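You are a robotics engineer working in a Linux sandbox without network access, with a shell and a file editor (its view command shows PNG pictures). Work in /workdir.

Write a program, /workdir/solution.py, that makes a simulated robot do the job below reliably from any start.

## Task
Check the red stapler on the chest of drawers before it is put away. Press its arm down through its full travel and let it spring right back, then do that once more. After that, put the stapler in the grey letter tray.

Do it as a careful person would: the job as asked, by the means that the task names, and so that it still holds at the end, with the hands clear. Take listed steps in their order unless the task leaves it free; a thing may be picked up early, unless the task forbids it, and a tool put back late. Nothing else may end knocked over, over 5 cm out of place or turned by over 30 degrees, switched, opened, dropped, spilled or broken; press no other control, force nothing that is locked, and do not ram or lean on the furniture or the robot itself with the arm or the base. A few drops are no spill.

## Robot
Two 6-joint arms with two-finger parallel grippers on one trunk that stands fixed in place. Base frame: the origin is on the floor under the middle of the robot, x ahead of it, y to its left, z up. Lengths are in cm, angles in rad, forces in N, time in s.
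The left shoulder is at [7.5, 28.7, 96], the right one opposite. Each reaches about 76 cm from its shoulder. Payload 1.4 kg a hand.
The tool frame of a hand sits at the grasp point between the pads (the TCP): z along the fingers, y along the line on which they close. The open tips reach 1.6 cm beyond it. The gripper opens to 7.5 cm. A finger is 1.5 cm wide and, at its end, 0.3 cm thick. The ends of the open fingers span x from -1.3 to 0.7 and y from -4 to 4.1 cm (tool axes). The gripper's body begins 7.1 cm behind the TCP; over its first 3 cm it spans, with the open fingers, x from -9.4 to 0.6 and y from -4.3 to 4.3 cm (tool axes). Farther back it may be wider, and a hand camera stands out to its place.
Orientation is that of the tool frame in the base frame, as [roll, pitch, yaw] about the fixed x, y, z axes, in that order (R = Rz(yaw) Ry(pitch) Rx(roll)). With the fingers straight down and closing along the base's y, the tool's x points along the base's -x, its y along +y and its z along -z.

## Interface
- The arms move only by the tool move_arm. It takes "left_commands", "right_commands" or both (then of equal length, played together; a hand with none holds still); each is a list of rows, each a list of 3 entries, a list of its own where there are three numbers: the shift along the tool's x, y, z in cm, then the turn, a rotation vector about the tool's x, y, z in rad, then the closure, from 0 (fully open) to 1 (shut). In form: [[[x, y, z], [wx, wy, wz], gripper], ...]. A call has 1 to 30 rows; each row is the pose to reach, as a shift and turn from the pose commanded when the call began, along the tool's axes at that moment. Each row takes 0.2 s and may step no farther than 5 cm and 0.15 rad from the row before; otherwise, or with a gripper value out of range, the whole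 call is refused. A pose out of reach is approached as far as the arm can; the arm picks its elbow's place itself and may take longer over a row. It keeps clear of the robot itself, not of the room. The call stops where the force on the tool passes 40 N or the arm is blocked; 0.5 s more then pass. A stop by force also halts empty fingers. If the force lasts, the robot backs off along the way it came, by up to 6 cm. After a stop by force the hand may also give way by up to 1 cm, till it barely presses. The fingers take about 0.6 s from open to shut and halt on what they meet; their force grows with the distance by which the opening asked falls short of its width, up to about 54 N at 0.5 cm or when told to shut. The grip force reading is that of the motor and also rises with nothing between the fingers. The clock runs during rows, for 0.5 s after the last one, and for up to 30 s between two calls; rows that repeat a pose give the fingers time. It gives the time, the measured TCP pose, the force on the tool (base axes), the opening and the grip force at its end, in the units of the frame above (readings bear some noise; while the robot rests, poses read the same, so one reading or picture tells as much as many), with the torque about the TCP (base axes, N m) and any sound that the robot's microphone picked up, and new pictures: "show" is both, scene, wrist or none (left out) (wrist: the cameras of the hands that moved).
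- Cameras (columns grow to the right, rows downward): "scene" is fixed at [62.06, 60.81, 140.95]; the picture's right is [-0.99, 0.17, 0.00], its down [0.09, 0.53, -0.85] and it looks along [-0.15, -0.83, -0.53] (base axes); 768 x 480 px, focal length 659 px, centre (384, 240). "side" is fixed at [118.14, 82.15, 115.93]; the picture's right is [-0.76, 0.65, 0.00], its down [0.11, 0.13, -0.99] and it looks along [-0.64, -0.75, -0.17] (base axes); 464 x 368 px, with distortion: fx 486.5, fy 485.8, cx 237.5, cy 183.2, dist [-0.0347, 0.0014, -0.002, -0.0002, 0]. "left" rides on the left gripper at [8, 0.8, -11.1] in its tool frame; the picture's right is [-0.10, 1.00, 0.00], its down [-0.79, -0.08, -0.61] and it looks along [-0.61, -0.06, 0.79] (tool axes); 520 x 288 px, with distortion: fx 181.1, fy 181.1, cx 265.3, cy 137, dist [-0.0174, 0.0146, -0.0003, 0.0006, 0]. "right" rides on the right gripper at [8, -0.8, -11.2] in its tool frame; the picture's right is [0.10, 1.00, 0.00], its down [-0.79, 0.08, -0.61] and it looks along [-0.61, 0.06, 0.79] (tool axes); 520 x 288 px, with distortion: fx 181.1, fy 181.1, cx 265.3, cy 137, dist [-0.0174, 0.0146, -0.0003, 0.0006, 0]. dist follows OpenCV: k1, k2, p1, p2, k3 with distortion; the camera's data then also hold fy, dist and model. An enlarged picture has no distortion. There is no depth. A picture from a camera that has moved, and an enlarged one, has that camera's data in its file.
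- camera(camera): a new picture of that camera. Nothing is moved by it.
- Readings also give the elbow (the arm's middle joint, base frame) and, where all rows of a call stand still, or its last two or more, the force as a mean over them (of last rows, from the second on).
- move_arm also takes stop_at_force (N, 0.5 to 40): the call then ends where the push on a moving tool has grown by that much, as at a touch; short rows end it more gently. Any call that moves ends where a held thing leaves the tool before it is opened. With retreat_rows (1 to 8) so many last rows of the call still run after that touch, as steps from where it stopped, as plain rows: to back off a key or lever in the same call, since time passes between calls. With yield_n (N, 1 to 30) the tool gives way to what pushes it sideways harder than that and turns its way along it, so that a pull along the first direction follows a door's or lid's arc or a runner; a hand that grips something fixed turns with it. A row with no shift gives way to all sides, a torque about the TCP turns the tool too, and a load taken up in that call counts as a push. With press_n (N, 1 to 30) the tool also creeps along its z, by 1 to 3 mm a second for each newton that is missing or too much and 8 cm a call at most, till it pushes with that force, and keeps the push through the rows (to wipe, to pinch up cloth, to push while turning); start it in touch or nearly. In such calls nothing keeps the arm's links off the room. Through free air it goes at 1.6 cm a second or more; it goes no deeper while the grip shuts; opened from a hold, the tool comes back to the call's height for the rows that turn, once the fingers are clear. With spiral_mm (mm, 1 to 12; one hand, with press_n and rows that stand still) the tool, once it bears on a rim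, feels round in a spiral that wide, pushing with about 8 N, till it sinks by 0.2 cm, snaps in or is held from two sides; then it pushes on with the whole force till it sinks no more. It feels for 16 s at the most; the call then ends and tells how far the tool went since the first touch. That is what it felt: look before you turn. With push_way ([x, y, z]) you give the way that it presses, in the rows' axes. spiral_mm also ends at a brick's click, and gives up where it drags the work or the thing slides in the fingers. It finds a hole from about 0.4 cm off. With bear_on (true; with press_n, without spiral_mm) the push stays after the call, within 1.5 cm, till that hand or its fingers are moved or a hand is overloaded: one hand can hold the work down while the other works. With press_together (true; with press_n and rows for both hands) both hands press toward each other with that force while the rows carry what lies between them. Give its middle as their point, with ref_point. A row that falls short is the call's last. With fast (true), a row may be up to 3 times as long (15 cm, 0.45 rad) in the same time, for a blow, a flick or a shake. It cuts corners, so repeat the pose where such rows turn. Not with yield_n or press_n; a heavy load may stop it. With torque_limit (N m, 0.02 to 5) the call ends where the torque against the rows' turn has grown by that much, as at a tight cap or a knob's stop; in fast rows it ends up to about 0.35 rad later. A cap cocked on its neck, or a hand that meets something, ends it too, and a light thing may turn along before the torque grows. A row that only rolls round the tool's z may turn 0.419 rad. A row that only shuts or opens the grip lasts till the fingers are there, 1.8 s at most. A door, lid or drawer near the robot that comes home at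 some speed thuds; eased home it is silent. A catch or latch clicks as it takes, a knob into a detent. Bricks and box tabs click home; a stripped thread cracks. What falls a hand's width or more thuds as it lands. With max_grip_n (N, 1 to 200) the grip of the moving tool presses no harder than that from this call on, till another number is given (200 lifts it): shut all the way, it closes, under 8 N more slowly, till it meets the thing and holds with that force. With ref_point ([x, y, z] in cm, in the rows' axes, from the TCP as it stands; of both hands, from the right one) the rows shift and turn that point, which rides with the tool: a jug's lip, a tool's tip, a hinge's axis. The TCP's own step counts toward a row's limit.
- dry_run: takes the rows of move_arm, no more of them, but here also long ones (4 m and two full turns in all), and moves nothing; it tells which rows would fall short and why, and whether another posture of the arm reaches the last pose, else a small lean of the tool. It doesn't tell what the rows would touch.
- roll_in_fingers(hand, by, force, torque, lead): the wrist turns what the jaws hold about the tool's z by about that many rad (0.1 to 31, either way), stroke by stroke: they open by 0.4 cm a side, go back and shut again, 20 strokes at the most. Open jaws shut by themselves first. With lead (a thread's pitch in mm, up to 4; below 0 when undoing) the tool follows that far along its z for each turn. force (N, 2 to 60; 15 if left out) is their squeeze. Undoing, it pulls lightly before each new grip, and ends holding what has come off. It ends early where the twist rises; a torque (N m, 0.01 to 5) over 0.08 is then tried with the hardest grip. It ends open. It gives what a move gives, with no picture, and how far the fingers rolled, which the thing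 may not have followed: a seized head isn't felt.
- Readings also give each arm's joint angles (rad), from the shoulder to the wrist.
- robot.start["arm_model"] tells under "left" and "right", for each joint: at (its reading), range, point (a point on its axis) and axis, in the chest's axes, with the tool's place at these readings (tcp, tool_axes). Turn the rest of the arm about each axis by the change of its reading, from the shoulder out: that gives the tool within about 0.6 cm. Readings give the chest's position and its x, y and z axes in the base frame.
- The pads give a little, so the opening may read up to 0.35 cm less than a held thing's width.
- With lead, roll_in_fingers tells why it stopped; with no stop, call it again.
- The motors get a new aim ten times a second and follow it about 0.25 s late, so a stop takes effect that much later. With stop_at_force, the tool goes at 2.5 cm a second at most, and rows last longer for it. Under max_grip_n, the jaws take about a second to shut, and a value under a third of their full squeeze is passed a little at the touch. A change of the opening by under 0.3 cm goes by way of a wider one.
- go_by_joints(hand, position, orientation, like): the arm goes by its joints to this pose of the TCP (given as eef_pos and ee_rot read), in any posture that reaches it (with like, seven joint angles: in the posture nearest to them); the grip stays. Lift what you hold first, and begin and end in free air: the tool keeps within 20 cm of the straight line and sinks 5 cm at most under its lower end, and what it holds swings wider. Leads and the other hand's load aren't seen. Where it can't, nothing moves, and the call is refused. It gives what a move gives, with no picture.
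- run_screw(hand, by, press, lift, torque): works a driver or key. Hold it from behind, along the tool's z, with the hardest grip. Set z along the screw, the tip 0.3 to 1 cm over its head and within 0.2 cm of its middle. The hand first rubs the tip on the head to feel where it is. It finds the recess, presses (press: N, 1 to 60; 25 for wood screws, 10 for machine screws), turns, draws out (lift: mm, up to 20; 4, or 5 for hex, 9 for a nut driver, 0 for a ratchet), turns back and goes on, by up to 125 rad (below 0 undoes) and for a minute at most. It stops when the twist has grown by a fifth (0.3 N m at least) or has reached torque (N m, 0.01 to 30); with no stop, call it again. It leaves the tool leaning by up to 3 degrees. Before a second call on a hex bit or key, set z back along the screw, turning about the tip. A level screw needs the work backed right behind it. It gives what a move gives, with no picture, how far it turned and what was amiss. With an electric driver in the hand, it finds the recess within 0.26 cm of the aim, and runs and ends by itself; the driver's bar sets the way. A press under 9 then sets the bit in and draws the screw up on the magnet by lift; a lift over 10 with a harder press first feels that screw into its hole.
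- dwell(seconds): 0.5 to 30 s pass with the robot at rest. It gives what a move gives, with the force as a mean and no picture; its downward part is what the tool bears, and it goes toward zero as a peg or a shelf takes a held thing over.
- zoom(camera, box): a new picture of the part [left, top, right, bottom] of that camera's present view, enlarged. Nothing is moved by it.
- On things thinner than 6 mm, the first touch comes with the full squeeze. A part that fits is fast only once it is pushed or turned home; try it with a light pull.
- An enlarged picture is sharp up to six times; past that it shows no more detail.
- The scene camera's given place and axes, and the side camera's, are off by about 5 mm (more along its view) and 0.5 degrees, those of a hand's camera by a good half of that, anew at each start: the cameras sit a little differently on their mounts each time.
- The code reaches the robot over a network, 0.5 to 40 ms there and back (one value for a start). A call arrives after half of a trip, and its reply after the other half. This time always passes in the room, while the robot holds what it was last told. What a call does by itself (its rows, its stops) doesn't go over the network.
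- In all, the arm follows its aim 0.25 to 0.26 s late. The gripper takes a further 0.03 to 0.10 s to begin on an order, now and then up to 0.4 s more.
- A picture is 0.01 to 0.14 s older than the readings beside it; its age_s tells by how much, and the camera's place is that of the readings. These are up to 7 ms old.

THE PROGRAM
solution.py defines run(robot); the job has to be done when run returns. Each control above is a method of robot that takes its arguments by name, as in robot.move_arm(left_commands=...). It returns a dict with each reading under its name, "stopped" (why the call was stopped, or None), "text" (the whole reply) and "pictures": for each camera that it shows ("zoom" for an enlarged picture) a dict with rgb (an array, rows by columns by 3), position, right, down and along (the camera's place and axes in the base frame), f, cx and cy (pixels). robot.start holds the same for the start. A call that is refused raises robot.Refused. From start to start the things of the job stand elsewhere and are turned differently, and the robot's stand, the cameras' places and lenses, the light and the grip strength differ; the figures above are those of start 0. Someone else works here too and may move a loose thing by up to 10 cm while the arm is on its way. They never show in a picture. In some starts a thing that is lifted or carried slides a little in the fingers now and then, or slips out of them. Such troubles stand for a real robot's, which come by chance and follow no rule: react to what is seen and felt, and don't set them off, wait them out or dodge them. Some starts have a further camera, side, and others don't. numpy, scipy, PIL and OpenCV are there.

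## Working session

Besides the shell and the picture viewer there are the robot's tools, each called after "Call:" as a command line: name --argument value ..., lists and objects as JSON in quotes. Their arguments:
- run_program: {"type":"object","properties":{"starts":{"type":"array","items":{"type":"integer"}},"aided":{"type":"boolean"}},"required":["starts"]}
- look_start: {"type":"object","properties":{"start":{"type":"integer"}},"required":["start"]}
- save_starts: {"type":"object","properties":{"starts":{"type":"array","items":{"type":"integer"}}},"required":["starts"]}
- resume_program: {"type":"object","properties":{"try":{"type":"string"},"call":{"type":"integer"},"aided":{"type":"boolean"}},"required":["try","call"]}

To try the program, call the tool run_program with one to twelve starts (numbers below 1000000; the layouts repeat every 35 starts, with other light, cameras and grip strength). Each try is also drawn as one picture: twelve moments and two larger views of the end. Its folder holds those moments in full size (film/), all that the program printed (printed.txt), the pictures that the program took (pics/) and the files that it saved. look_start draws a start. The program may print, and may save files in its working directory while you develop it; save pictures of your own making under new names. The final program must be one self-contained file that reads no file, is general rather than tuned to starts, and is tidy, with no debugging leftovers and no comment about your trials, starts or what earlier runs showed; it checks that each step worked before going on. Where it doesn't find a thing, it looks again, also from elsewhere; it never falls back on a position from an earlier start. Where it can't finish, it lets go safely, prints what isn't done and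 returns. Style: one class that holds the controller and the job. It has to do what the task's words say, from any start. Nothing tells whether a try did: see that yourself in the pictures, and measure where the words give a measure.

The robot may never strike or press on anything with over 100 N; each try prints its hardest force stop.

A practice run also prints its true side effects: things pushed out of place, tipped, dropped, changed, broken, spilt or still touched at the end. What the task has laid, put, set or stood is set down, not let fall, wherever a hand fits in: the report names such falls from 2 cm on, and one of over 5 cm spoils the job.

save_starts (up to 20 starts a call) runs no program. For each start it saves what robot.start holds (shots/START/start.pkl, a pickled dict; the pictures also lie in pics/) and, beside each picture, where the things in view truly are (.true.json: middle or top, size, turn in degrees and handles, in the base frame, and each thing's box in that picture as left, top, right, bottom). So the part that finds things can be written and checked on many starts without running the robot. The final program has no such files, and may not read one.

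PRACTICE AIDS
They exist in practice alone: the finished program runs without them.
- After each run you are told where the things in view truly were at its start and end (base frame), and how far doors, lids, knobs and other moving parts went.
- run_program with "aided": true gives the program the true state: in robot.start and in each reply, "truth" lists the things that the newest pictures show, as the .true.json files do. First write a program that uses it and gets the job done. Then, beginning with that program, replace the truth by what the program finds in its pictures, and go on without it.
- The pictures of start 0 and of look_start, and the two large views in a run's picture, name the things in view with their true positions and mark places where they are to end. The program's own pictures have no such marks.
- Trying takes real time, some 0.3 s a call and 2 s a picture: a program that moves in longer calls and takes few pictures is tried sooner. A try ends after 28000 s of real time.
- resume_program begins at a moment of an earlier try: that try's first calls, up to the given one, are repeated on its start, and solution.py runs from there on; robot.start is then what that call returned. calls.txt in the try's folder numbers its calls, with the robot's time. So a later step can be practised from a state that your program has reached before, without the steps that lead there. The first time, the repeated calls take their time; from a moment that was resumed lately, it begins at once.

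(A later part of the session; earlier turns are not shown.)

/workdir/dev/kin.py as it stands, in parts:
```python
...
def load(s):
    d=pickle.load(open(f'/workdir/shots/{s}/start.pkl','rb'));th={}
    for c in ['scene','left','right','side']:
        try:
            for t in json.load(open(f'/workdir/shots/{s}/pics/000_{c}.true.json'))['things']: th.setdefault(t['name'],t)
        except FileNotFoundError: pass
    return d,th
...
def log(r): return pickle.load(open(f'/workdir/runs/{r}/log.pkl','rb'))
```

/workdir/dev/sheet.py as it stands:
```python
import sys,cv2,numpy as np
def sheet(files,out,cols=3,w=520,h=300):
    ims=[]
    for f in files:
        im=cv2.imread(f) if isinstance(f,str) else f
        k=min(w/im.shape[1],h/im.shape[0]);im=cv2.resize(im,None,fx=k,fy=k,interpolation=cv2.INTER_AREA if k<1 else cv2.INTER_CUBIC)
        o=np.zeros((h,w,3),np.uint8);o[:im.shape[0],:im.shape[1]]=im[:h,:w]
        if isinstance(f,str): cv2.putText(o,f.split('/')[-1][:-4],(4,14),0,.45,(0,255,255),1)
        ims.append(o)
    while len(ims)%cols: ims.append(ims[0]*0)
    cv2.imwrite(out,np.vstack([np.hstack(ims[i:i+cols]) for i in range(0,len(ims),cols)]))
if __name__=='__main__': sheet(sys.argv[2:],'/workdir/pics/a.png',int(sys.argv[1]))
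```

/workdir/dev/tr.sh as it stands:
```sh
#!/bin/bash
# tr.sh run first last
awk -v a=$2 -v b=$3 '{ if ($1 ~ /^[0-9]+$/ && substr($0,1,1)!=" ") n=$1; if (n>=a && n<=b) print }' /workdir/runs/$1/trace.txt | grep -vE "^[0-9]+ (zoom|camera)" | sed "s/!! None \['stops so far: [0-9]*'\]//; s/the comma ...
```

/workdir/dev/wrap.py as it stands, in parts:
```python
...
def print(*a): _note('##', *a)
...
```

Call:
run_program --starts '[0,1,2,3,6,7,8,10,11,12]' --aided true

```text
start 0: the program ran to its end; ended at 147 s after 140 calls; force stops 0; side effects: none; picture: runs/021_start0/film.png
truly, at the start (base frame, cm): stapler arm middle [65.8, 1.5, 84.1], turned to -0.0 degrees (shut 0.0, open 9.0); stapler middle [65.9, 1.4, 81.6], turned 150.0 degrees; tray top [45.5, -8.5, 80.4], turned -132.0 degrees; letter tray middle [45.5, -8.5, 83.2], turned -132.0 degrees
truly, at the end (base frame, cm): stapler arm middle [44.8, -6.3, 84.5], turned to -0.0 degrees (shut 0.0, open 9.0); stapler middle [44.9, -6.4, 82.0], turned 138.0 degrees; tray top [45.5, -8.4, 80.4], turned -131.0 degrees; letter tray middle [45.5, -8.4, 83.2], turned -131.0 degrees
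truly, parts that move: stapler arm turns from 0 (shut) to 9 (open) degrees: -0 at the start, -0 to 0.7 on the way, -0 at the end; top chest drawer slides from 0 (shut) to 343 (open) mm: 0 at the start, 0 to 0 on the way, 0 at the end; dial turns from 0 (shut) to 355 (open) degrees: 0 at the start, 0 to 0 on the way, 0 at the end; second chest drawer slides from 0 (shut) to 343 (open) mm: 0 at the start, 0 to 0 on the way, 0 at the end
## Done r0.89 h3.2/49 DROP0.21 [-14.   7.]t0z81.6 still_held@57 r0.94 h3.9/52

start 1: the program ran to its end; ended at 129 s after 129 calls; force stops 0; side effects: none; picture: runs/021_start1/film.png
truly, at the start (base frame, cm): stapler arm middle [63.0, 10.5, 84.1], turned to -0.0 degrees (shut 0.0, open 9.0); stapler middle [62.9, 10.6, 81.6], turned -47.0 degrees; tray top [46.4, -4.1, 80.4], turned 69.0 degrees; letter tray middle [46.4, -4.1, 83.2], turned 69.0 degrees
truly, at the end (base frame, cm): stapler arm middle [46.5, -3.4, 84.5], turned to -0.0 degrees (shut 0.0, open 9.0); stapler middle [46.4, -3.4, 82.0], turned -42.0 degrees; tray top [46.4, -3.9, 80.4], turned 69.0 degrees; letter tray middle [46.4, -3.9, 83.2], turned 69.0 degrees; cream paper creaser middle [68.5, 17.1, 80.3], turned 138.0 degrees
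truly, parts that move: stapler arm turns from 0 (shut) to 9 (open) degrees: -0 at the start, -0 to 0.2 on the way, -0 at the end; dial turns from 0 (shut) to 355 (open) degrees: 0 at the start, 0 to 0 on the way, 0 at the end; top chest drawer slides from 0 (shut) to 343 (open) mm: 0 at the start, 0 to 0 on the way, 0 at the end; second chest drawer slides from 0 (shut) to 343 (open) mm: 0 at the start, 0 to 0 on the way, 0 at the end
## Done r0.95 h3.4/42 DROP0.67 [-8.  5.]t0z82.0 still_held@55 r0.94 h4.2/24

start 2: the program ran to its end; ended at 165 s after 166 calls; force stops 0; side effects: stapler was dropped, not set down; stapler was let fall 8 cm into its place; picture: runs/021_start2/film.png
truly, at the start (base frame, cm): stapler arm middle [55.8, 3.4, 84.1], turned to -0.0 degrees (shut 0.0, open 9.0); stapler middle [55.7, 3.5, 81.6], turned -41.0 degrees; tray top [46.7, -12.7, 80.4], turned -135.0 degrees; letter tray middle [46.7, -12.7, 83.2], turned -135.0 degrees; cream paper creaser middle [62.2, 15.1, 80.3], turned 138.0 degrees
truly, at the end (base frame, cm): stapler arm middle [48.7, -13.5, 84.5], turned to -0.0 degrees (shut 0.0, open 9.0); stapler middle [48.6, -13.4, 82.0], turned -46.0 degrees; tray top [46.6, -12.8, 80.4], turned -135.0 degrees; letter tray middle [46.6, -12.8, 83.2], turned -135.0 degrees; cream paper creaser middle [62.2, 15.1, 80.3], turned 138.0 degrees
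truly, parts that move: stapler arm turns from 0 (shut) to 9 (open) degrees: -0 at the start, -0 to 0.1 on the way, -0 at the end; dial turns from 0 (shut) to 355 (open) degrees: 0 at the start, 0 to 0 on the way, 0 at the end; top chest drawer slides from 0 (shut) to 343 (open) mm: 0 at the start, 0 to 0 on the way, 0 at the end; second chest drawer slides from 0 (shut) to 343 (open) mm: 0 at the start, 0 to 0 on the way, 0 at the end
## Done r0.45 grip@33 r0.91 h3.3/48 DROP0.91 [-1.  3.]t0z82.0 still_held@91 r0.93 h3.5/46 h4.3/46 STOP@37 STOP@166

start 3: the program ran to its end; ended at 198 s after 163 calls; force stops 0; side effects: none; picture: runs/021_start3/film.png
truly, at the start (base frame, cm): stapler arm middle [67.8, 9.4, 84.1], turned to -0.0 degrees (shut 0.0, open 9.0); stapler middle [67.9, 9.3, 81.6], turned 133.0 degrees; tray top [50.3, -8.2, 80.4], turned -39.0 degrees; letter tray middle [50.3, -8.2, 83.2], turned -39.0 degrees
truly, at the end (base frame, cm): stapler arm middle [75.6, 8.4, 81.8], turned to -0.0 degrees (shut 0.0, open 9.0); stapler middle [74.4, 6.2, 81.9], turned 147.0 degrees; tray top [50.4, -8.2, 80.4], turned -39.0 degrees; letter tray middle [50.4, -8.2, 83.2], turned -39.0 degrees
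truly, parts that move: stapler arm turns from 0 (shut) to 9 (open) degrees: -0 at the start, -0 to 0.2 on the way, -0 at the end; top chest drawer slides from 0 (shut) to 343 (open) mm: 0 at the start, 0 to 0 on the way, 0 at the end; dial turns from 0 (shut) to 355 (open) degrees: 0 at the start, 0 to 0 on the way, 0 at the end; second chest drawer slides from 0 (shut) to 343 (open) mm: 0 at the start, 0 to 0 on the way, 0 at the end
## Stopped, because the stapler stands where the hand cannot get at it. Not done: 2 of the two presses, and setting the stapler down in the letter tray. r0.95 h3.6/48 still_held@47 r0.89 h3.4/51 DROP0.16 [ 5. 25.]t91z81.9 still_held@117 look_closely@146 STOP@47

start 6: the program ran to its end; ended at 138 s after 130 calls; force stops 0; side effects: stapler was dropped, not set down; stapler was let fall 6 cm into its place; picture: runs/021_start6/film.png
truly, at the start (base frame, cm): stapler arm middle [65.0, 4.7, 84.1], turned to -0.0 degrees (shut 0.0, open 9.0); stapler middle [64.8, 4.7, 81.6], turned -28.0 degrees; tray top [54.6, -13.2, 80.4], turned -141.0 degrees; letter tray middle [54.6, -13.2, 83.2], turned -141.0 degrees
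truly, at the end (base frame, cm): stapler arm middle [64.5, 13.1, 81.8], turned to -0.0 degrees (shut 0.0, open 9.0); stapler middle [62.0, 13.2, 81.9], turned -89.0 degrees; tray top [54.6, -13.2, 80.4], turned -141.0 degrees; letter tray middle [54.6, -13.2, 83.2], turned -141.0 degrees
truly, parts that move: stapler arm turns from 0 (shut) to 9 (open) degrees: -0 at the start, -0 to -0 on the way, -0 at the end; top chest drawer slides from 0 (shut) to 343 (open) mm: 0 at the start, 0 to 0 on the way, 0 at the end; dial turns from 0 (shut) to 355 (open) degrees: 0 at the start, 0 to 0 on the way, 0 at the end; second chest drawer slides from 0 (shut) to 343 (open) mm: 0 at the start, 0 to 0 on the way, 0 at the end
## Stopped, because the hand's camera does not show the stapler where the fixed cameras do. Not done: 2 of the two presses, and setting the stapler down in the letter tray. r0.96 h4.2/52 DROP0.24 [-23. -15.]t91z81.9 still_held@56 look_closely@72 look_closely@86 look_closely@100 look_closely@114 look_closely@128

start 7: the program ran to its end; ended at 280 s after 251 calls; force stops 0; side effects: stapler was let fall 4 cm into its place; picture: runs/021_start7/film.png
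truly, at the start (base frame, cm): stapler arm middle [63.3, 14.1, 84.1], turned to -0.0 degrees (shut 0.0, open 9.0); stapler middle [63.4, 14.0, 81.6], turned 135.0 degrees; tray top [51.9, -8.3, 80.4], turned -97.0 degrees; letter tray middle [51.9, -8.3, 83.2], turned -97.0 degrees
truly, at the end (base frame, cm): stapler arm middle [63.0, -6.4, 87.5], turned to -0.0 degrees (shut 0.0, open 9.0); stapler middle [64.3, -6.6, 85.4], turned 166.0 degrees; tray top [52.2, -8.4, 80.4], turned -98.0 degrees; letter tray middle [52.2, -8.4, 83.2], turned -98.0 degrees
truly, parts that move: stapler arm turns from 0 (shut) to 9 (open) degrees: -0 at the start, -0 to 0.1 on the way, -0 at the end; top chest drawer slides from 0 (shut) to 343 (open) mm: 0 at the start, 0 to 0 on the way, 0 at the end; dial turns from 0 (shut) to 355 (open) degrees: 0 at the start, 0 to 0 on the way, 0 at the end; second chest drawer slides from 0 (shut) to 343 (open) mm: 0 at the start, 0 to 0 on the way, 0 at the end
## Stopped, because the hand's camera does not show the stapler where the fixed cameras do. Not done: 2 of the two presses, and setting the stapler down in the letter tray. look_closely@26 r0.84 h3.1/49 still_held@72 r0.84 h3.3/49 DROP0.78 [-5.  6.]t0z82.0 still_held@130 r0.84 h3.6/49 still_held@177 look_closely@193 look_closely@207 look_closely@221 look_closely@235 look_closely@249 STOP@72

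start 8: the program ran to its end; ended at 205 s after 187 calls; force stops 0; side effects: stapler was dropped, not set down; stapler was let fall 9 cm into its place; picture: runs/021_start8/film.png
truly, at the start (base frame, cm): stapler arm middle [66.3, 7.9, 84.1], turned to -0.0 degrees (shut 0.0, open 9.0); stapler middle [66.3, 8.0, 81.6], turned -69.0 degrees; tray top [56.9, -14.5, 80.4], turned -135.0 degrees; letter tray middle [56.9, -14.5, 83.2], turned -135.0 degrees
truly, at the end (base frame, cm): stapler arm middle [63.2, 4.7, 81.8], turned to -0.0 degrees (shut 0.0, open 9.0); stapler middle [61.4, 2.9, 81.9], turned -43.0 degrees; tray top [56.8, -14.5, 80.4], turned -135.0 degrees; letter tray middle [56.8, -14.5, 83.2], turned -135.0 degrees
truly, parts that move: stapler arm turns from 0 (shut) to 9 (open) degrees: -0 at the start, -0 to 0.1 on the way, -0 at the end; top chest drawer slides from 0 (shut) to 343 (open) mm: 0 at the start, 0 to 0 on the way, 0 at the end; dial turns from 0 (shut) to 355 (open) degrees: 0 at the start, 0 to 0 on the way, 0 at the end; second chest drawer slides from 0 (shut) to 343 (open) mm: 0 at the start, 0 to 0 on the way, 0 at the end
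## Stopped, because the hand's camera does not show the stapler where the fixed cameras do. Not done: 2 of the two presses, and setting the stapler down in the letter tray. r0.88 h3.6/51 DROP0.54 [-15. -10.]t91z81.9 still_held@57 look_closely@73 sink_to@113 grip@113 look_closely@129 look_closely@143 look_closely@157 look_closely@171 look_closely@185

start 10: the program ran to its end; ended at 145 s after 132 calls; force stops 0; side effects: none; picture: runs/021_start10/film.png
truly, at the start (base frame, cm): stapler arm middle [72.7, 12.5, 84.1], turned to -0.0 degrees (shut 0.0, open 9.0); stapler middle [72.6, 12.5, 81.6], turned -25.0 degrees; tray top [57.3, -4.8, 80.4], turned 50.0 degrees; letter tray middle [57.3, -4.8, 83.2], turned 50.0 degrees
truly, at the end (base frame, cm): stapler arm middle [58.9, -6.8, 84.5], turned to -0.0 degrees (shut 0.0, open 9.0); stapler middle [58.8, -6.7, 82.0], turned -34.0 degrees; tray top [57.4, -4.9, 80.4], turned 51.0 degrees; letter tray middle [57.4, -4.9, 83.2], turned 51.0 degrees
truly, parts that move: stapler arm turns from 0 (shut) to 9 (open) degrees: -0 at the start, -0 to 0.5 on the way, -0 at the end; top chest drawer slides from 0 (shut) to 343 (open) mm: 0 at the start, 0 to 0 on the way, 0 at the end; dial turns from 0 (shut) to 355 (open) degrees: 0 at the start, 0 to 0 on the way, 0 at the end; second chest drawer slides from 0 (shut) to 343 (open) mm: 0 at the start, 0 to 0 on the way, 0 at the end
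## Done r0.75 h3.4/51 DROP0.04 [21.  2.]t0z81.6 still_held@56 r0.91 h3.2/49 h2.4/40

start 11: the program ran to its end; ended at 161 s after 137 calls; force stops 0; side effects: stapler was dropped, not set down; stapler was let fall 10 cm into its place; picture: runs/021_start11/film.png
truly, at the start (base frame, cm): stapler arm middle [66.3, 0.2, 84.1], turned to -0.0 degrees (shut 0.0, open 9.0); stapler middle [66.4, 0.2, 81.6], turned 174.0 degrees; tray top [51.8, -14.6, 80.4], turned -135.0 degrees; letter tray middle [51.8, -14.6, 83.2], turned -135.0 degrees
truly, at the end (base frame, cm): stapler arm middle [48.8, -14.5, 84.5], turned to -0.0 degrees (shut 0.0, open 9.0); stapler middle [48.8, -14.6, 82.0], turned 100.0 degrees; tray top [51.8, -14.6, 80.4], turned -135.0 degrees; letter tray middle [51.8, -14.6, 83.2], turned -135.0 degrees
truly, parts that move: stapler arm turns from 0 (shut) to 9 (open) degrees: -0 at the start, -0 to 0.7 on the way, -0 at the end; top chest drawer slides from 0 (shut) to 343 (open) mm: 0 at the start, 0 to 0 on the way, 0 at the end; dial turns from 0 (shut) to 355 (open) degrees: 0 at the start, 0 to 0 on the way, 0 at the end; second chest drawer slides from 0 (shut) to 343 (open) mm: 0 at the start, 0 to 0 on the way, 0 at the end
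## Done r0.98 h4.5/54 DROP0.94 [1. 0.]t0z82.0 still_held@57 r0.96 h3.7/52

start 12: the program ran to its end; ended at 146 s after 126 calls; force stops 0; side effects: stapler was dropped, not set down; stapler was let fall 7 cm into its place; picture: runs/021_start12/film.png
truly, at the start (base frame, cm): stapler arm middle [66.6, 16.1, 84.1], turned to -0.0 degrees (shut 0.0, open 9.0); stapler middle [66.5, 16.2, 81.6], turned -47.0 degrees; tray top [56.8, -9.4, 80.4], turned 126.0 degrees; letter tray middle [56.8, -9.4, 83.2], turned 126.0 degrees
truly, at the end (base frame, cm): stapler arm middle [60.6, 0.4, 87.4], turned to -0.0 degrees (shut 0.0, open 9.0); stapler middle [59.9, 1.4, 85.3], turned -47.0 degrees; tray top [56.7, -9.3, 80.4], turned 126.0 degrees; letter tray middle [56.7, -9.3, 83.2], turned 126.0 degrees
truly, parts that move: stapler arm turns from 0 (shut) to 9 (open) degrees: -0 at the start, -0 to -0 on the way, -0 at the end; top chest drawer slides from 0 (shut) to 343 (open) mm: 0 at the start, 0 to 0 on the way, 0 at the end; dial turns from 0 (shut) to 355 (open) degrees: 0 at the start, 0 to 0 on the way, 0 at the end; second chest drawer slides from 0 (shut) to 343 (open) mm: 0 at the start, 0 to 0 on the way, 0 at the end
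## Stopped, because the hand's camera does not show the stapler where the fixed cameras do. Not done: 2 of the two presses, and setting the stapler down in the letter tray. r0.60 h3.0/37 DROP0.67 [ 8. -9.]t28z85.3 still_held@57 look_closely@72 look_closely@85 look_closely@98 stapler_stayed@107 look_closely@111 look_closely@124
```

```bash
cd /workdir/dev && ./tr.sh 021_start7 146 193 190 | grep -v "look_closely True"; echo; ./tr.sh 021_start2 34 38 260; ./tr.sh 021_start2 165 167 260; echo; ./tr.sh 021_start6 60 72; python3 tover.py 021_start6:72 021_start8:73,129 021_start3:146 021_start12:72 021_start7:193
```

```text
   hand [55.71 -3.93 84.55] d[-0.    0.31  0.34] [0.3 0.1 0.2] c3 e1.00 f0.94 v0.87
   > choose [1.5  0.31 0.84 3.42 7.5 ] 
147 161.5 travel<approach [56.99 -4.8  91.44] e [0.06 0.3  0.66] E0.0 Fz -0.6 w 7.51 T[57.5, -4.3, 82.0] y145.0 t0 z80.4 a-0.0
148 162.7 travel<approach [57.15 -4.98 91.21] e [0.21 0.12 1.03] E0.0 Fz 1.6 w 7.51 T[57.5, -4.3, 82.0] y145.0 t0 z80.4 a-0.0
   hand [56.26 -4.23 84.15] d[ 0.55  0.01 -0.05] [ 0.  -0.3  0.1] c3 e1.00 f0.95 v0.27
154 166.5 line_up<hover [57.1  -5.27 89.3 ] e [ 0.16 -0.17  1.08] E0.0 Fz 1.6 w 7.51 T[57.5, -4.3, 82.0] y145.0 t0 z80.4 a-0.0
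   hand [55.8  -4.11 84.24] d[0.1  0.13 0.04] [-0.  -0.   0.1] c3 e1.00 f0.96 v0.37
160 170.7 sink_to<grip [56.94 -5.23 86.27] e [ 0.11 -0.    0.89] E0.0 Fz 1.3 w 7.51 T[57.5, -4.3, 82.0] y145.0 t0 z80.4 a-0.0
161 172.6 sink_to<grip [56.96 -5.22 83.61] e [ 0.16 -0.02  1.02] E0.0 Fz 0.9 w 7.51 T[57.5, -4.3, 82.0] y145.0 t0 z80.4 a-0.0
   red_share 0.84
166 176.8 set_opening<grip [57.   -5.33 83.6 ] e [ 0.22 -0.14  1.01] E0.0 Fz 2.4 w 3.51 T[57.2, -4.7, 82.0] y161.0 t0 z80.4 a-0.0
   hand [55.38 -4.51 84.29] d[-0.06  0.18  0.08] [-1.5  0.9 -2.4] c3 e1.00 f0.98 v0.71
   > still_held True [ 0.86  3.6  -1.68]
   > grip True 
171 181.3 comes_free [56.7  -5.15 84.38] e [-0.08  0.04 -1.22] E-2.3 Fz -4.2 w 3.51 T[56.8, -4.4, 82.7] y162.0 t2 z80.8 a-0.0
   hand [55.1  -4.36 85.23] d[-0.01 -0.01  0.09] [ 0.  -0.1 -0.1] c3 e1.00 f0.98 v0.71
   > still_held True [ 0.86  3.6  -1.68]
177 186.1 lift_clear<carry [56.55 -4.95 96.21] e [ 0.92 -0.65  1.61] E-2.3 Fz 1.7 w 0.0 T[64.3, -6.6, 85.4] y166.0 t29 z80.3 a-0.0
   > still_held False False
178 187.6 set_opening<let_go [56.4  -4.71 95.55] e [ 0.65 -0.32  0.96] E-2.3 Fz -0.3 w 5.97 T[64.3, -6.6, 85.4] y166.0 t29 z80.3 a-0.0
179 189.1 let_go [56.1  -4.49 95.03] e [ 0.36 -0.11  0.44] E0.0 Fz 0.9 w 5.97 T[64.3, -6.6, 85.4] y166.0 t29 z80.3 a-0.0
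180 190.9 travel<survey [53.56 -2.61 98.31] e [ 0.36 -0.2  -0.69] E0.0 Fz 1.2 w 5.97 T[64.3, -6.6, 85.4] y166.0 t29 z80.3 a-0.0
181 195.2 travel<survey [ 27.98  18.5  101.97] e [ 0.23 -0.19 -0.12] E0.0 Fz 0.3 w 5.97 T[64.3, -6.6, 85.4] y166.0 t29 z80.3 a-0.0
   far [61.01 -8.78 80.  ] [ -0.   0. 133.] b32 c12 e0.80 f0.76 v1.04
   far [59.43 -7.35 80.  ] [ -0.   0. 135.] b41 c18 e0.72 f0.77 v1.01
   far [ 64.66 -11.35  80.  ] [ -0.  -0. -35.] b46 c35 e0.54 f0.95 v0.83
   far None
187 201.3 travel<take_bearings [45.8   2.45 99.39] e [-0.02  0.29  0.39] E0.0 Fz 0.0 w 7.48 T[64.3, -6.6, 85.4] y166.0 t29 z80.3 a-0.0
188 204.2 travel<take_bearings [48.63  0.3  94.89] e [-0.27  0.29  0.39] E0.0 Fz -2.5 w 7.48 T[64.3, -6.6, 85.4] y166.0 t29 z80.3 a-0.0
   > stapler_stayed True 
   hand None
   > look_closely False [ 2.13 -0.14  0.63] [ 0.4 -1.5  1.5]

34 30.9 set_opening<let_go [54.48  5.07 83.89] e [ 0.08 -0.06  0.85] E0.0 Fz 0.9 w 5.5 T[48.6, 9.9, 81.6] y-41.0 t0 z80.0 a-0.0
35 33.9 let_go [54.01  5.39 92.1 ] e [ 0.06  0.04 -0.9 ] E0.0 Fz -0.8 w 5.5 T[48.6, 9.9, 81.6] y-41.0 t0 z80.0 a-0.0
36 36.0 travel<survey [49.51  7.52 98.22] e [ 0.18 -0.02 -0.78] E0.0 Fz -0.8 w 5.5 T[48.6, 9.9, 81.6] y-41.0 t0 z80.0 a-0.0
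37 40.1 travel<survey [ 26.79   9.12 101.5 ] e [ 1.09  0.01 -0.57] E0.0 Fz 2.2 w 5.5 T[48.6, 9.9, 81.6] y-41.0 t0 z80.0 a-0.0 !! None ['left hand out of reach, approached as far as the arm can: row 18 (row 18: joint 4 at its end (1 is at the shoulder); short b
   far [48.46 10.46 80.  ] [  0.   0. 139.] b11 c9 e0.94 f0.98 v1.02
165 161.6 travel<withdraw [40.05 -5.01 98.25] e [ 0.42 -0.11 -0.75] E0.0 Fz -1.6 w 6.19 T[48.6, -13.4, 82.0] y-46.0 t0 z80.4 a-0.0
166 165.3 travel<withdraw [ 26.73   8.19 101.3 ] e [ 1.03 -0.92 -0.77] E0.0 Fz 0.1 w 6.19 T[48.6, -13.4, 82.0] y-46.0 t0 z80.4 a-0.0 !! None ['left hand out of reach, approached as far as the arm can: row 16 (row 16: joint 4 at its end (1 is at the shoulder); 

60 65.7 travel<survey [ 29.7   16.05 101.93] e [ 0.32 -0.12 -0.2 ] E0.0 Fz 3.3 w 5.96 T[62.0, 13.2, 81.9] y-89.0 t91 z79.9 a-0.0
   far [59.83 13.05 81.9 ] [90. -0. 93.] b39 c13 e0.73 f0.94 v0.64
   far [60.05 13.37 81.91] [90. -0. 90.] b38 c15 e0.62 f0.97 v0.59
   far [60.36 11.86 81.9 ] [90.  0. 92.] b27 c6 e0.99 f0.93 v0.84
   far [60.42 11.98 81.92] [90.  0. 91.] b27 c7 e0.91 f0.97 v0.79
66 70.9 travel<take_bearings [53.88 15.24 99.37] e [-0.43  0.1   0.37] E0.0 Fz -2.0 w 7.48 T[62.0, 13.2, 81.9] y-89.0 t91 z79.9 a-0.0
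67 72.6 travel<take_bearings [54.16 15.   94.  ] e [-0.15 -0.14 -0.5 ] E0.0 Fz 1.3 w 7.48 T[62.0, 13.2, 81.9] y-89.0 t91 z79.9 a-0.0
   > stapler_stayed True 
   hand None
   > look_closely False [ 0.98 -0.7   0.83] [-1.7 -3.2  0.7]
72 [-0.21  0.12 -0.27] [ 0.44  0.38 -0.14] {'cost': 27.96, 'on_edge': 0.55, 'filled': 0.54, 'in_view': 0.99, 'dark_base': 0.84}
73 [ 0.05 -0.54 -0.05] [ 0.3   0.13 -0.36] {'cost': 21.55, 'on_edge': 0.57, 'filled': 0.72, 'in_view': 0.85, 'dark_base': 0.31}
129 [-0.82  1.09 -1.26] [0.38 1.41 1.69] {'cost': 24.75, 'on_edge': 0.45, 'filled': 0.82, 'in_view': 0.85, 'dark_base': 0.4}
146 [ 1.23 -0.    1.72] [ 0.5  -1.15 -2.18] {'cost': 30.44, 'on_edge': 0.43, 'filled': 0.64, 'in_view': 0.62, 'dark_base': 0.3}
72 [1.5  0.44 1.47] [-0.42  2.36  0.87] {'cost': 51.47, 'on_edge': 0.16, 'filled': 0.24, 'in_view': 0.82, 'dark_base': 0.05}
193 [ 0.03 -0.27  0.49] [0.25 0.71 0.47] {'cost': 60.18, 'on_edge': 0.08, 'filled': 0.76, 'in_view': 0.78, 'dark_base': 0.2}
```

View /workdir/pics/a.png

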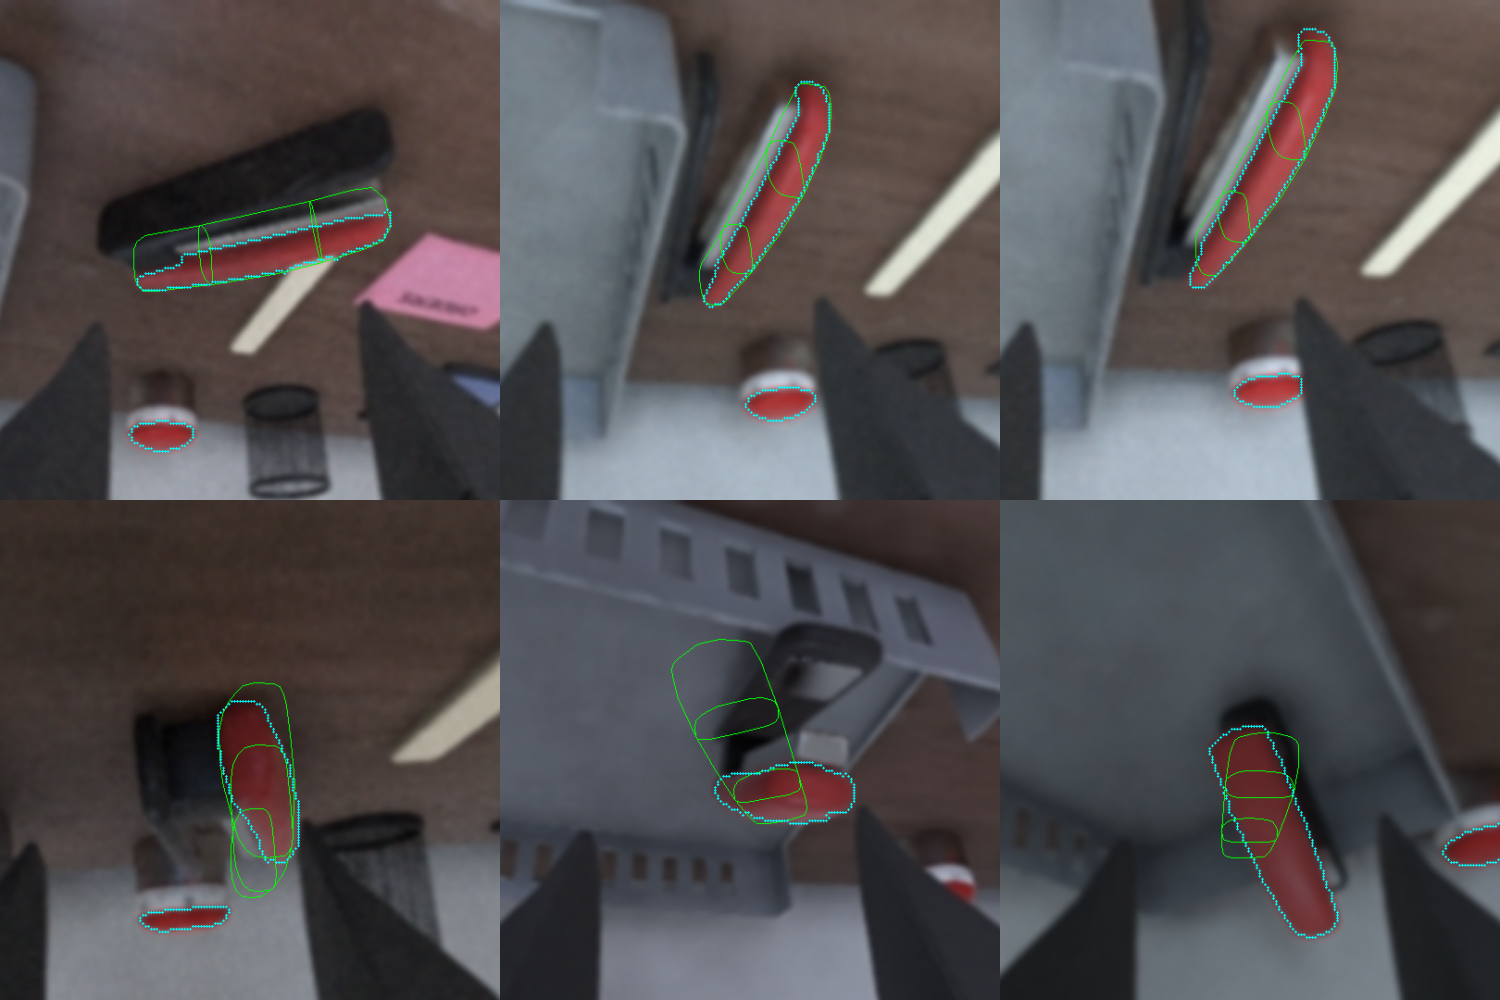

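```bash
cd /workdir/dev && python3 - <<'E'
from kin import *
np.set_printoptions(precision=2,suppress=True,linewidth=200)
L=log('021_start7')
for n in (171,172,174,177,178,179):
    l=L[n];r=l[2];print(n,l[0],r['time'],r['left_eef_pos'],r['left_ee_rot'],r['left_joint angles'],r['left_wrist_force'],r['left_grip_width'],r['left_gripper_force'],r['text'].split('\n')[-1][:80])
print(np.array([np.r_[x[0],x[1],x[2]] for x in L[177][1]['left_commands']]))
E
./tr.sh 021_start7 60 73 230 | grep -E "^[0-9]"; ./tr.sh 021_start3 36 48 230 | grep -E "^[0-9]";  ls ../runs/021_start7 ../runs/021_start7/film; sed -n 172,180p ../runs/021_start7/calls.txt | cut -c1-200
```

```text
171 move_arm 181.3 [58.88, -5.31, 85.19] [3.123, 0.843, 2.857] [0.646, 1.03, 0.0, 0.979, 0.328, 1.857, 0.248] [-0.6, 1.1, -4.2] 3.51 52.4 chest axes: [[1.0, 0.0, 0.0], [0.0, 1.0, 0.0], [0.0, 0.0, 1.0]]
172 dwell 182.3 [58.86, -5.35, 85.21] [3.124, 0.845, 2.859] [0.648, 1.03, 0.0, 0.979, 0.328, 1.857, 0.25] [-1.0, 1.1, -4.9] 3.51 51.6 chest axes: [[1.0, 0.0, 0.0], [0.0, 1.0, 0.0], [0.0, 0.0, 1.0]]
174 dwell 183.4 [58.89, -5.31, 85.24] [3.124, 0.845, 2.859] [0.646, 1.03, 0.0, 0.979, 0.328, 1.857, 0.25] [0.7, -1.6, -3.8] 3.51 51.6 chest axes: [[1.0, 0.0, 0.0], [0.0, 1.0, 0.0], [0.0, 0.0, 1.0]]
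177 move_arm 186.1 [58.73, -5.11, 97.02] [-3.121, 0.909, 2.89] [0.644, 0.906, 0.0, 0.78, 0.579, 1.857, 0.248] [5.1, -2.5, 1.7] 0.0 39.6 chest axes: [[1.0, 0.0, 0.0], [0.0, 1.0, 0.0], [0.0, 0.0, 1.0]]
178 move_arm 187.6 [58.46, -4.78, 96.37] [-3.133, 0.895, 2.885] [0.644, 0.894, 0.0, 0.819, 0.569, 1.861, 0.248] [4.1, -3.7, -0.3] 5.97 0.0 chest axes: [[1.0, 0.0, 0.0], [0.0, 1.0, 0.0], [0.0, 0.0, 1.0]]
179 move_arm 189.1 [58.17, -4.57, 95.85] [-3.14, 0.876, 2.876] [0.644, 0.895, 0.0, 0.826, 0.581, 1.857, 0.25] [0.0, -0.5, 0.9] 5.97 0.1 chest axes: [[1.0, 0.0, 0.0], [0.0, 1.0, 0.0], [0.0, 0.0, 1.0]]
[[-0.13  0.02 -0.14 -0.    0.    0.    1.  ]
 [-0.67  0.01 -0.55 -0.    0.    0.    1.  ]
 [-1.47 -0.01 -1.16 -0.    0.    0.    1.  ]
 [-2.45 -0.03 -1.9  -0.    0.    0.    1.  ]
 [-3.51 -0.05 -2.71 -0.    0.    0.    1.  ]
 [-4.56 -0.07 -3.52 -0.    0.    0.    1.  ]
 [-5.54 -0.09 -4.26 -0.    0.    0.    1.  ]
 [-5.98  0.15 -5.35 -0.    0.    0.    1.  ]
 [-6.19  0.37 -6.2  -0.    0.    0.    1.  ]
 [-6.28  0.44 -6.5  -0.    0.    0.    1.  ]]
61 66.6 set_opening<grip [65.26 12.61 83.1 ] e [ 0.05 -0.1   0.71] E0.0 Fz 1.1 w 3.51 T[67.8, 11.0, 81.6] y133.0 t0 z80.0 a0.1
66 71.1 comes_free [64.84 12.71 84.01] e [-0.37  0.   -1.1 ] E-2.3 Fz -3.4 w 3.51 T[67.3, 11.2, 82.3] y133.0 t2 z80.5 a-0.0
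72 76.3 lift_clear<carry [64.41 12.73 95.2 ] e [ 1.15 -0.36  1.11] E-2.3 Fz 0.0 w 0.0 T[68.4, 10.9, 81.6] y134.0 t0 z80.0 a-0.0 !! stopped in row 10 (left hand): the held thing left the tool; 
73 78.3 set_opening<let_go [64.4  12.71 95.21] e [-0.01 -0.02  0.01] E0.0 Fz -1.6 w 6.0 T[68.4, 10.9, 81.6] y134.0 t0 z80.0 a-0.0
36 41.5 set_opening<grip [67.91  8.96 83.62] e [ 0.09 -0.12  0.56] E0.0 Fz -0.1 w 3.55 T[67.7, 9.2, 81.6] y137.0 t0 z80.0 a0.2
41 45.9 comes_free [68.02  8.9  85.8 ] e [ 0.21 -0.18  0.18] E-2.3 Fz -2.5 w 3.55 T[67.8, 9.2, 83.6] y137.0 t0 z81.9 a-0.0
47 50.5 lift_clear<carry [66.23  9.26 95.29] e [ 1.45 -0.63  1.1 ] E-2.3 Fz -1.9 w 0.0 T[70.5, 6.7, 81.6] y140.0 t0 z80.0 a-0.0 !! stopped in row 10 (left hand): the held thing left the tool; 
48 52.4 set_opening<let_go [66.25  9.27 95.2 ] e [ 0.02  0.01 -0.09] E0.0 Fz 0.7 w 6.03 T[70.5, 6.7, 81.6] y140.0 t0 z80.0 a-0.0
../runs/021_start7:
calls.txt
film
film.png
log.pkl
pics
printed.txt
solution.py
trace.txt

../runs/021_start7/film:
00_0s.png
01_28s.png
02_50s.png
03_79s.png
04_105s.png
05_124s.png
06_158s.png
07_183s.png
08_213s.png
09_247s.png
10_263s.png
11_280s.png
172 182.3 s dwell
173 182.4 s camera
174 183.4 s dwell
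175 183.4 s camera
176 183.5 s camera
177 186.1 s move_arm
178 187.6 s move_arm
179 189.1 s move_arm
180 190.9 s move_arm
```

```bash
cd /workdir && grep -h "heard" runs/021_*/trace.txt | cut -c1-40,100-200; grep -h "left the tool" runs/0*/trace.txt | cut -c1-200; cd dev; python3 - <<'E'
from kin import *
from sheet import sheet
L=log('021_start7')
def im(n,c): return L[n][2]['pictures'][c]['rgb'][...,::-1].copy()
sheet([im(165,'left'),im(170,'left'),im(175,'left'),im(176,'scene')[180:,150:630],im(182,'scene')[180:,150:630],'/workdir/runs/021_start7/film/07_183s.png'],'/workdir/pics/a.png',3,520,320)
E
```

```text
53 53.7 set_opening<_drop [61.21  1.42 90, 81.6] y149.0 t0 z80.0 a-0.0 !! None ['heard: thud']
126 133.5 set_opening<_drop [55.09 -3.97-4.3, 82.0] y145.0 t0 z80.4 a-0.0 !! None ['heard: thud']
75 68.5 lift_clear<carry [63.16  9.13 95.14] e [ 1.11 -0.09  0.73] E-2.3 Fz 1.7 w 0.0 T[63.0, 8.6, 81.6] y-48.0 t0 z80.0 a-0.0 !! stopped in row 10 (left hand): the held thing left the tool; the comma
77 74.6 lift_clear<carry [59.19 12.33 92.55] e [ 0.71 -0.1  -1.61] E-2.3 Fz 0.7 w 0.0 T[57.2, 14.0, 81.6] y-62.0 t0 z80.0 a-0.0 !! stopped in row 9 (left hand): the held thing left the tool; the comma
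47 50.5 lift_clear<carry [66.23  9.26 95.29] e [ 1.45 -0.63  1.1 ] E-2.3 Fz -1.9 w 0.0 T[70.5, 6.7, 81.6] y140.0 t0 z80.0 a-0.0 !! stopped in row 10 (left hand): the held thing left the tool; the comm
72 76.3 lift_clear<carry [64.41 12.73 95.2 ] e [ 1.15 -0.36  1.11] E-2.3 Fz 0.0 w 0.0 T[68.4, 10.9, 81.6] y134.0 t0 z80.0 a-0.0 !! stopped in row 10 (left hand): the held thing left the tool; the comm
```

View /workdir/pics/a.png

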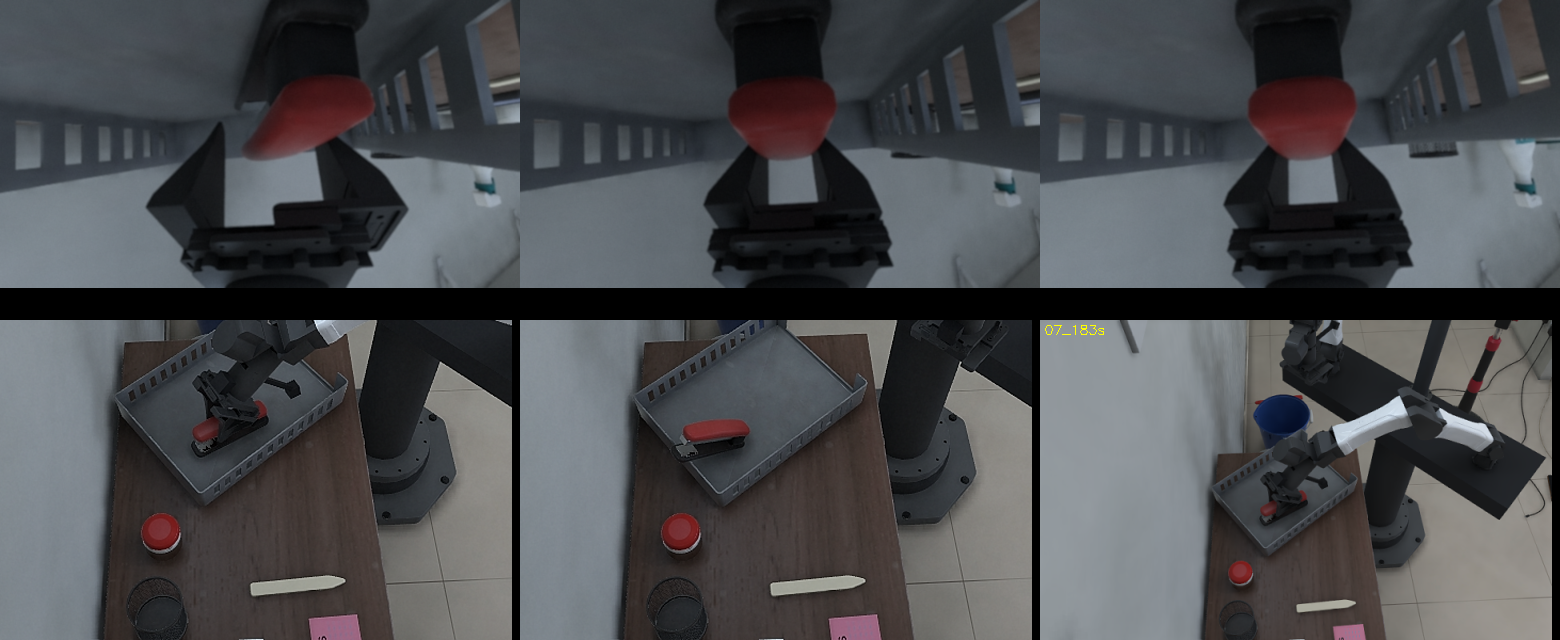

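```bash
cd /workdir/dev && cat > replay.py <<'E'
import sys,json
from kin import *
run,a,b,F=sys.argv[1],int(sys.argv[2]),int(sys.argv[3]),float(sys.argv[4])
calls=[]
for name,kw,rep in log(run)[a+1:b+1]:
    kw={k:v for k,v in kw.items() if k not in('who','bias','skew','errors','stapler','tray')}
    if 'max_grip_n' in kw: kw['max_grip_n']=F
    calls.append((name,kw))
open('/workdir/solution.py','w').write(f'''CALLS={calls!r}
def run(robot):
    for name,kw in CALLS:
        r=getattr(robot,name)(**kw)
        if name=='move_arm':
            T=r['truth'];T=T['things'] if isinstance(T,dict) else T;t=[t for t in T if t['name']=='stapler']
            print(r['left_eef_pos'],r['left_grip_width'],r['left_gripper_force'],t and (t[0]['centre'],t[0]['tilt']),r['stopped'])
''')
E
python3 replay.py 021_start7 161 177 16
```

```text
(no output)
```

Call:
resume_program --try "021_start7" --call 161 --aided true

```text
start 7: the program ran to its end; ended at 189 s after 16 calls; force stops 0; side effects: none; picture: runs/022_start7/film.png
truly, at the start (base frame, cm): stapler arm middle [63.3, 14.1, 84.1], turned to -0.0 degrees (shut 0.0, open 9.0); stapler middle [63.4, 14.0, 81.6], turned 135.0 degrees; tray top [51.9, -8.3, 80.4], turned -97.0 degrees; letter tray middle [51.9, -8.3, 83.2], turned -97.0 degrees
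truly, at the end (base frame, cm): stapler arm middle [61.3, -5.9, 87.5], turned to -0.0 degrees (shut 0.0, open 9.0); stapler middle [63.6, -6.7, 87.8], turned 11.0 degrees; tray top [52.0, -8.4, 80.4], turned -97.0 degrees; letter tray middle [52.0, -8.4, 83.2], turned -97.0 degrees; dial middle [79.2, 1.4, 84.8], turned to 0.0 degrees (shut 0.0, open 355.0); kitchen timer middle [79.2, 1.4, 81.7], turned -135.0 degrees; cream paper creaser middle [69.7, 22.6, 80.3], turned 138.0 degrees; top chest drawer middle [62.9, 13.5, 67.9], slid to 0.0 (shut 0.0, open 34.3); pen pot middle [88.4, 10.6, 84.9], turned 135.0 degrees
truly, parts that move: stapler arm turns from 0 (shut) to 9 (open) degrees: -0 at the start, -0 to 0.1 on the way, -0 at the end; top chest drawer slides from 0 (shut) to 343 (open) mm: 0 at the start, 0 to 0 on the way, 0 at the end; dial turns from 0 (shut) to 355 (open) degrees: 0 at the start, 0 to 0 on the way, 0 at the end; second chest drawer slides from 0 (shut) to 343 (open) mm: 0 at the start, 0 to 0 on the way, 0 at the end
[59.14, -5.36, 84.09] 3.54 12.5 ([57.3, -4.6, 82.0], 0) None
[58.91, -5.31, 85.25] 3.51 14.4 ([57.1, -4.5, 82.9], 1) None
[58.7, -5.04, 96.84] 1.74 0.1 ([63.6, -6.7, 87.8], 95) stopped in row 10 (left hand): the held thing left the tool; the commanded pose is now the measured one
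```

```bash
cd /workdir/dev && for a in "019_start17 75" "020_start25 77" "021_start3 47" "021_start7 72"; do set -- $a; ./tr.sh $1 $(($2-12)) $2 | grep "still_held True" | tail -1; done; python3 - <<'E'
from kin import *
np.set_printoptions(precision=2,suppress=True,linewidth=200)
L=log('021_start2');print(L[0][2]['left_eef_pos'],L[0][2]['left_joint angles'],L[37][2]['left_joint angles'],L[0][2]['arm_model']['left']['range'])
print(L[37][2]['text'].split('\n')[-1][:400])
print(sorted({(round(load(s)[0]['left_eef_pos'][0]),round(load(s)[0]['left_eef_pos'][1]),round(load(s)[0]['left_eef_pos'][2]),round(load(s)[0]['left_joint angles'][4],1)) for s in range(35)}))
E
./tr.sh 021_start2 128 160 150 | grep -vE "look_closely"; ./tr.sh 021_start10 94 126 150 | grep -vE "look_closely"
```

```text
   > still_held True [0.79 3.41 0.04]
   > still_held True [ 0.72  3.17 -0.04]
   > still_held True [ 0.84  3.62 -0.23]
   > still_held True [0.85 3.1  1.61]
[25.7, 9.11, 102.07] [0.717, 0.206, 0.0, 1.438, 1.513, 1.578, 0.714] [0.712, 0.295, 0.0, 1.361, 1.525, 1.604, 0.66] [[-2.58309, 3.01942], [-1.53589, 2.05949], [0.0, 0.0], [0.03491, 3.05433], [-1.53589, 1.53589], [0.03491, 3.10669], [-2.05949, 2.05949]]
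chest axes: [[1.0, 0.0, 0.0], [0.0, 1.0, 0.0], [0.0, 0.0, 1.0]]
[(24, 49, 102, 1.5), (25, 10, 102, 1.5), (25, 11, 102, 1.5), (25, 47, 102, 1.5), (26, 9, 102, 1.5), (26, 10, 102, 1.5), (26, 46, 102, 1.5), (26, 47, 102, 1.5), (27, 45, 102, 1.5), (28, 18, 102, 1.5), (28, 19, 102, 1.5), (29, 16, 102, 1.5), (29, 17, 102, 1.5), (30, 14, 102, 1.5), (30, 15, 102, 1.5), (31, 24, 102, 1.5)]
   hand [ 48.87 -12.81  84.94] d[-0.23 -0.15  0.74] [ 4.7  5.3 -0.7] c11 e0.77 f0.96 v0.56
   > still_held True [ 0.81  3.52 -0.25]
   > grip True 
132 131.6 comes_free [ 48.86 -12.59  84.38] e [-0.12 -0.08 -1.13] E-2.3 Fz -4.1 w 3.49 T[49.0, -12.7, 82.7] y-46.0 t2 z80.8 a-0.0
   hand [ 48.63 -12.51  85.82] d[-0.    0.01  0.05] [1.  0.4 0.5] c9 e0.81 f0.96 v0.56
   > still_held True [ 0.81  3.52 -0.25]
138 136.5 lift_clear<carry [ 48.5  -12.25  93.31] e [ 0.17 -0.38 -0.78] E-2.3 Fz -4.6 w 3.49 T[48.8, -12.4, 91.5] y-46.0 t1 z89.8 a-0.0
   hand [ 48.45 -12.11  94.25] d[ 0.16  0.08 -0.55] [ 0.2 -0.5  1.9] c9 e0.88 f0.94 v0.59
   > still_held True [ 0.81  3.52 -0.25]
143 140.0 move_over<_drop [ 47.95 -13.1   93.56] e [-0.04  0.12 -0.54] E-2.3 Fz -3.8 w 3.49 T[48.2, -13.1, 91.7] y-46.0 t1 z90.0 a-0.0
   hand [ 47.86 -12.91  94.52] d[0.07 0.03 0.07] [0.6 0.1 0.9] c10 e0.84 f0.94 v0.59
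   > still_held True [ 0.81  3.52 -0.25]
149 145.2 carry [ 48.58 -13.91  87.  ] e [-0.04 -0.04  1.09] E-2.3 Fz -0.2 w 3.49 T[48.9, -13.9, 84.9] y-46.0 t3 z83.0 a-0.0
   hand [ 48.41 -13.62  87.61] d[-0.01 -0.02 -0.33] [-0.8 -0.1 -0.2] c12 e0.78 f0.94 v0.60
   > still_held True [ 0.81  4.34 -0.25]
155 149.6 rest_on<carry [ 48.19 -13.43  84.13] e [-0.36  0.37 -0.61] E0.0 Fz -0.8 w 3.49 T[48.6, -13.4, 82.1] y-46.0 t2 z80.4 a0.0
156 150.7 rest_on<carry [ 48.2  -13.39  84.08] e [-0.35  0.41 -0.62] E0.9 Fz 0.6 w 3.49 T[48.6, -13.4, 82.1] y-46.0 t2 z80.4 a0.1
   > rest_on True 
157 152.4 set_opening<let_go [ 48.24 -13.51  84.14] e [-0.31  0.29 -0.56] E0.9 Fz 0.3 w 6.19 T[48.6, -13.4, 82.0] y-46.0 t0 z80.4 a-0.0
158 155.4 let_go [ 48.74 -13.91  92.18] e [ 0.19 -0.11 -0.82] E0.0 Fz -3.1 w 6.19 T[48.6, -13.4, 82.0] y-46.0 t0 z80.4 a-0.0
159 157.6 travel<seen_in_tray [42.38 -7.15 93.71] e [ 0.31 -0.19 -0.79] E0.0 Fz 1.5 w 6.19 T[48.6, -13.4, 82.0] y-46.0 t0 z80.4 a-0.0
   hand [69.04 13.02 84.3 ] d[0.29 0.06 0.1 ] [-0.8  0.   3.9] c15 e0.71 f0.92 v0.57
   > still_held True [ 0.85  3.25 -0.18]
   > grip True 
98 107.0 comes_free [68.5  13.01 83.96] e [-0.28  0.04 -1.28] E-2.3 Fz -4.8 w 3.51 T[68.2, 13.3, 82.1] y-26.0 t2 z80.3 a-0.0
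   hand [68.71 13.14 85.06] d[0.06 0.02 0.04] [-0.8  0.3  0.6] c14 e0.73 f0.92 v0.57
   > still_held True [ 0.85  3.25 -0.18]
104 111.9 lift_clear<carry [67.08 13.39 92.94] e [ 0.21 -0.03 -0.86] E-2.3 Fz 0.0 w 3.51 T[66.8, 13.7, 91.1] y-26.0 t2 z89.3 a-0.0
   hand [67.16 13.48 93.98] d[-0.11 -0.04  0.  ] [ 0.8  0.1 -0.6] c13 e0.74 f0.92 v0.57
   > still_held True [ 0.85  3.25 -0.18]
109 117.9 move_over<_drop [58.41 -6.42 94.42] e [0.08 0.32 0.63] E-2.3 Fz -1.2 w 3.51 T[58.4, -5.9, 92.5] y-35.0 t2 z90.9 a-0.0
   hand [58.41 -6.12 95.89] d[-0.1   0.04  0.39] [ 1.7  4.8 -1.4] c13 e0.75 f0.94 v0.52
   > still_held True [ 0.85  3.25 -0.18]
115 123.2 carry [58.87 -6.95 86.74] e [-0.07  0.22  1.09] E-2.3 Fz -0.7 w 3.51 T[58.9, -6.6, 85.0] y-34.0 t1 z83.2 a-0.0
   hand [58.69 -7.16 88.64] d[-0.21 -0.4   0.37] [ 0.1  3.5 -4.6] c8 e0.94 f0.94 v0.54
   > still_held True [ 0.7   2.41 -0.18]
121 128.4 rest_on<carry [58.71 -7.02 83.69] e [-0.23  0.16  0.88] E0.0 Fz 1.9 w 3.51 T[58.7, -6.7, 82.0] y-34.0 t0 z80.4 a0.2
122 129.5 rest_on<carry [58.83 -6.94 83.66] e [-0.11  0.23  0.84] E0.9 Fz 3.0 w 3.51 T[58.8, -6.7, 82.0] y-34.0 t0 z80.4 a0.5
   > rest_on True 
123 131.3 set_opening<let_go [58.65 -6.95 82.95] e [-0.29  0.23  0.14] E0.9 Fz 1.0 w 6.22 T[58.8, -6.7, 82.0] y-34.0 t0 z80.4 a-0.0
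124 134.6 let_go [58.85 -7.08 91.9 ] e [ 0.07 -0.02 -1.1 ] E0.0 Fz -0.8 w 6.22 T[58.8, -6.7, 82.0] y-34.0 t0 z80.4 a-0.0
125 136.8 travel<seen_in_tray [50.23 -1.26 93.79] e [ 0.09 -0.11 -0.71] E0.0 Fz 0.6 w 6.22 T[58.8, -6.7, 82.0] y-34.0 t0 z80.4 a-0.0
```

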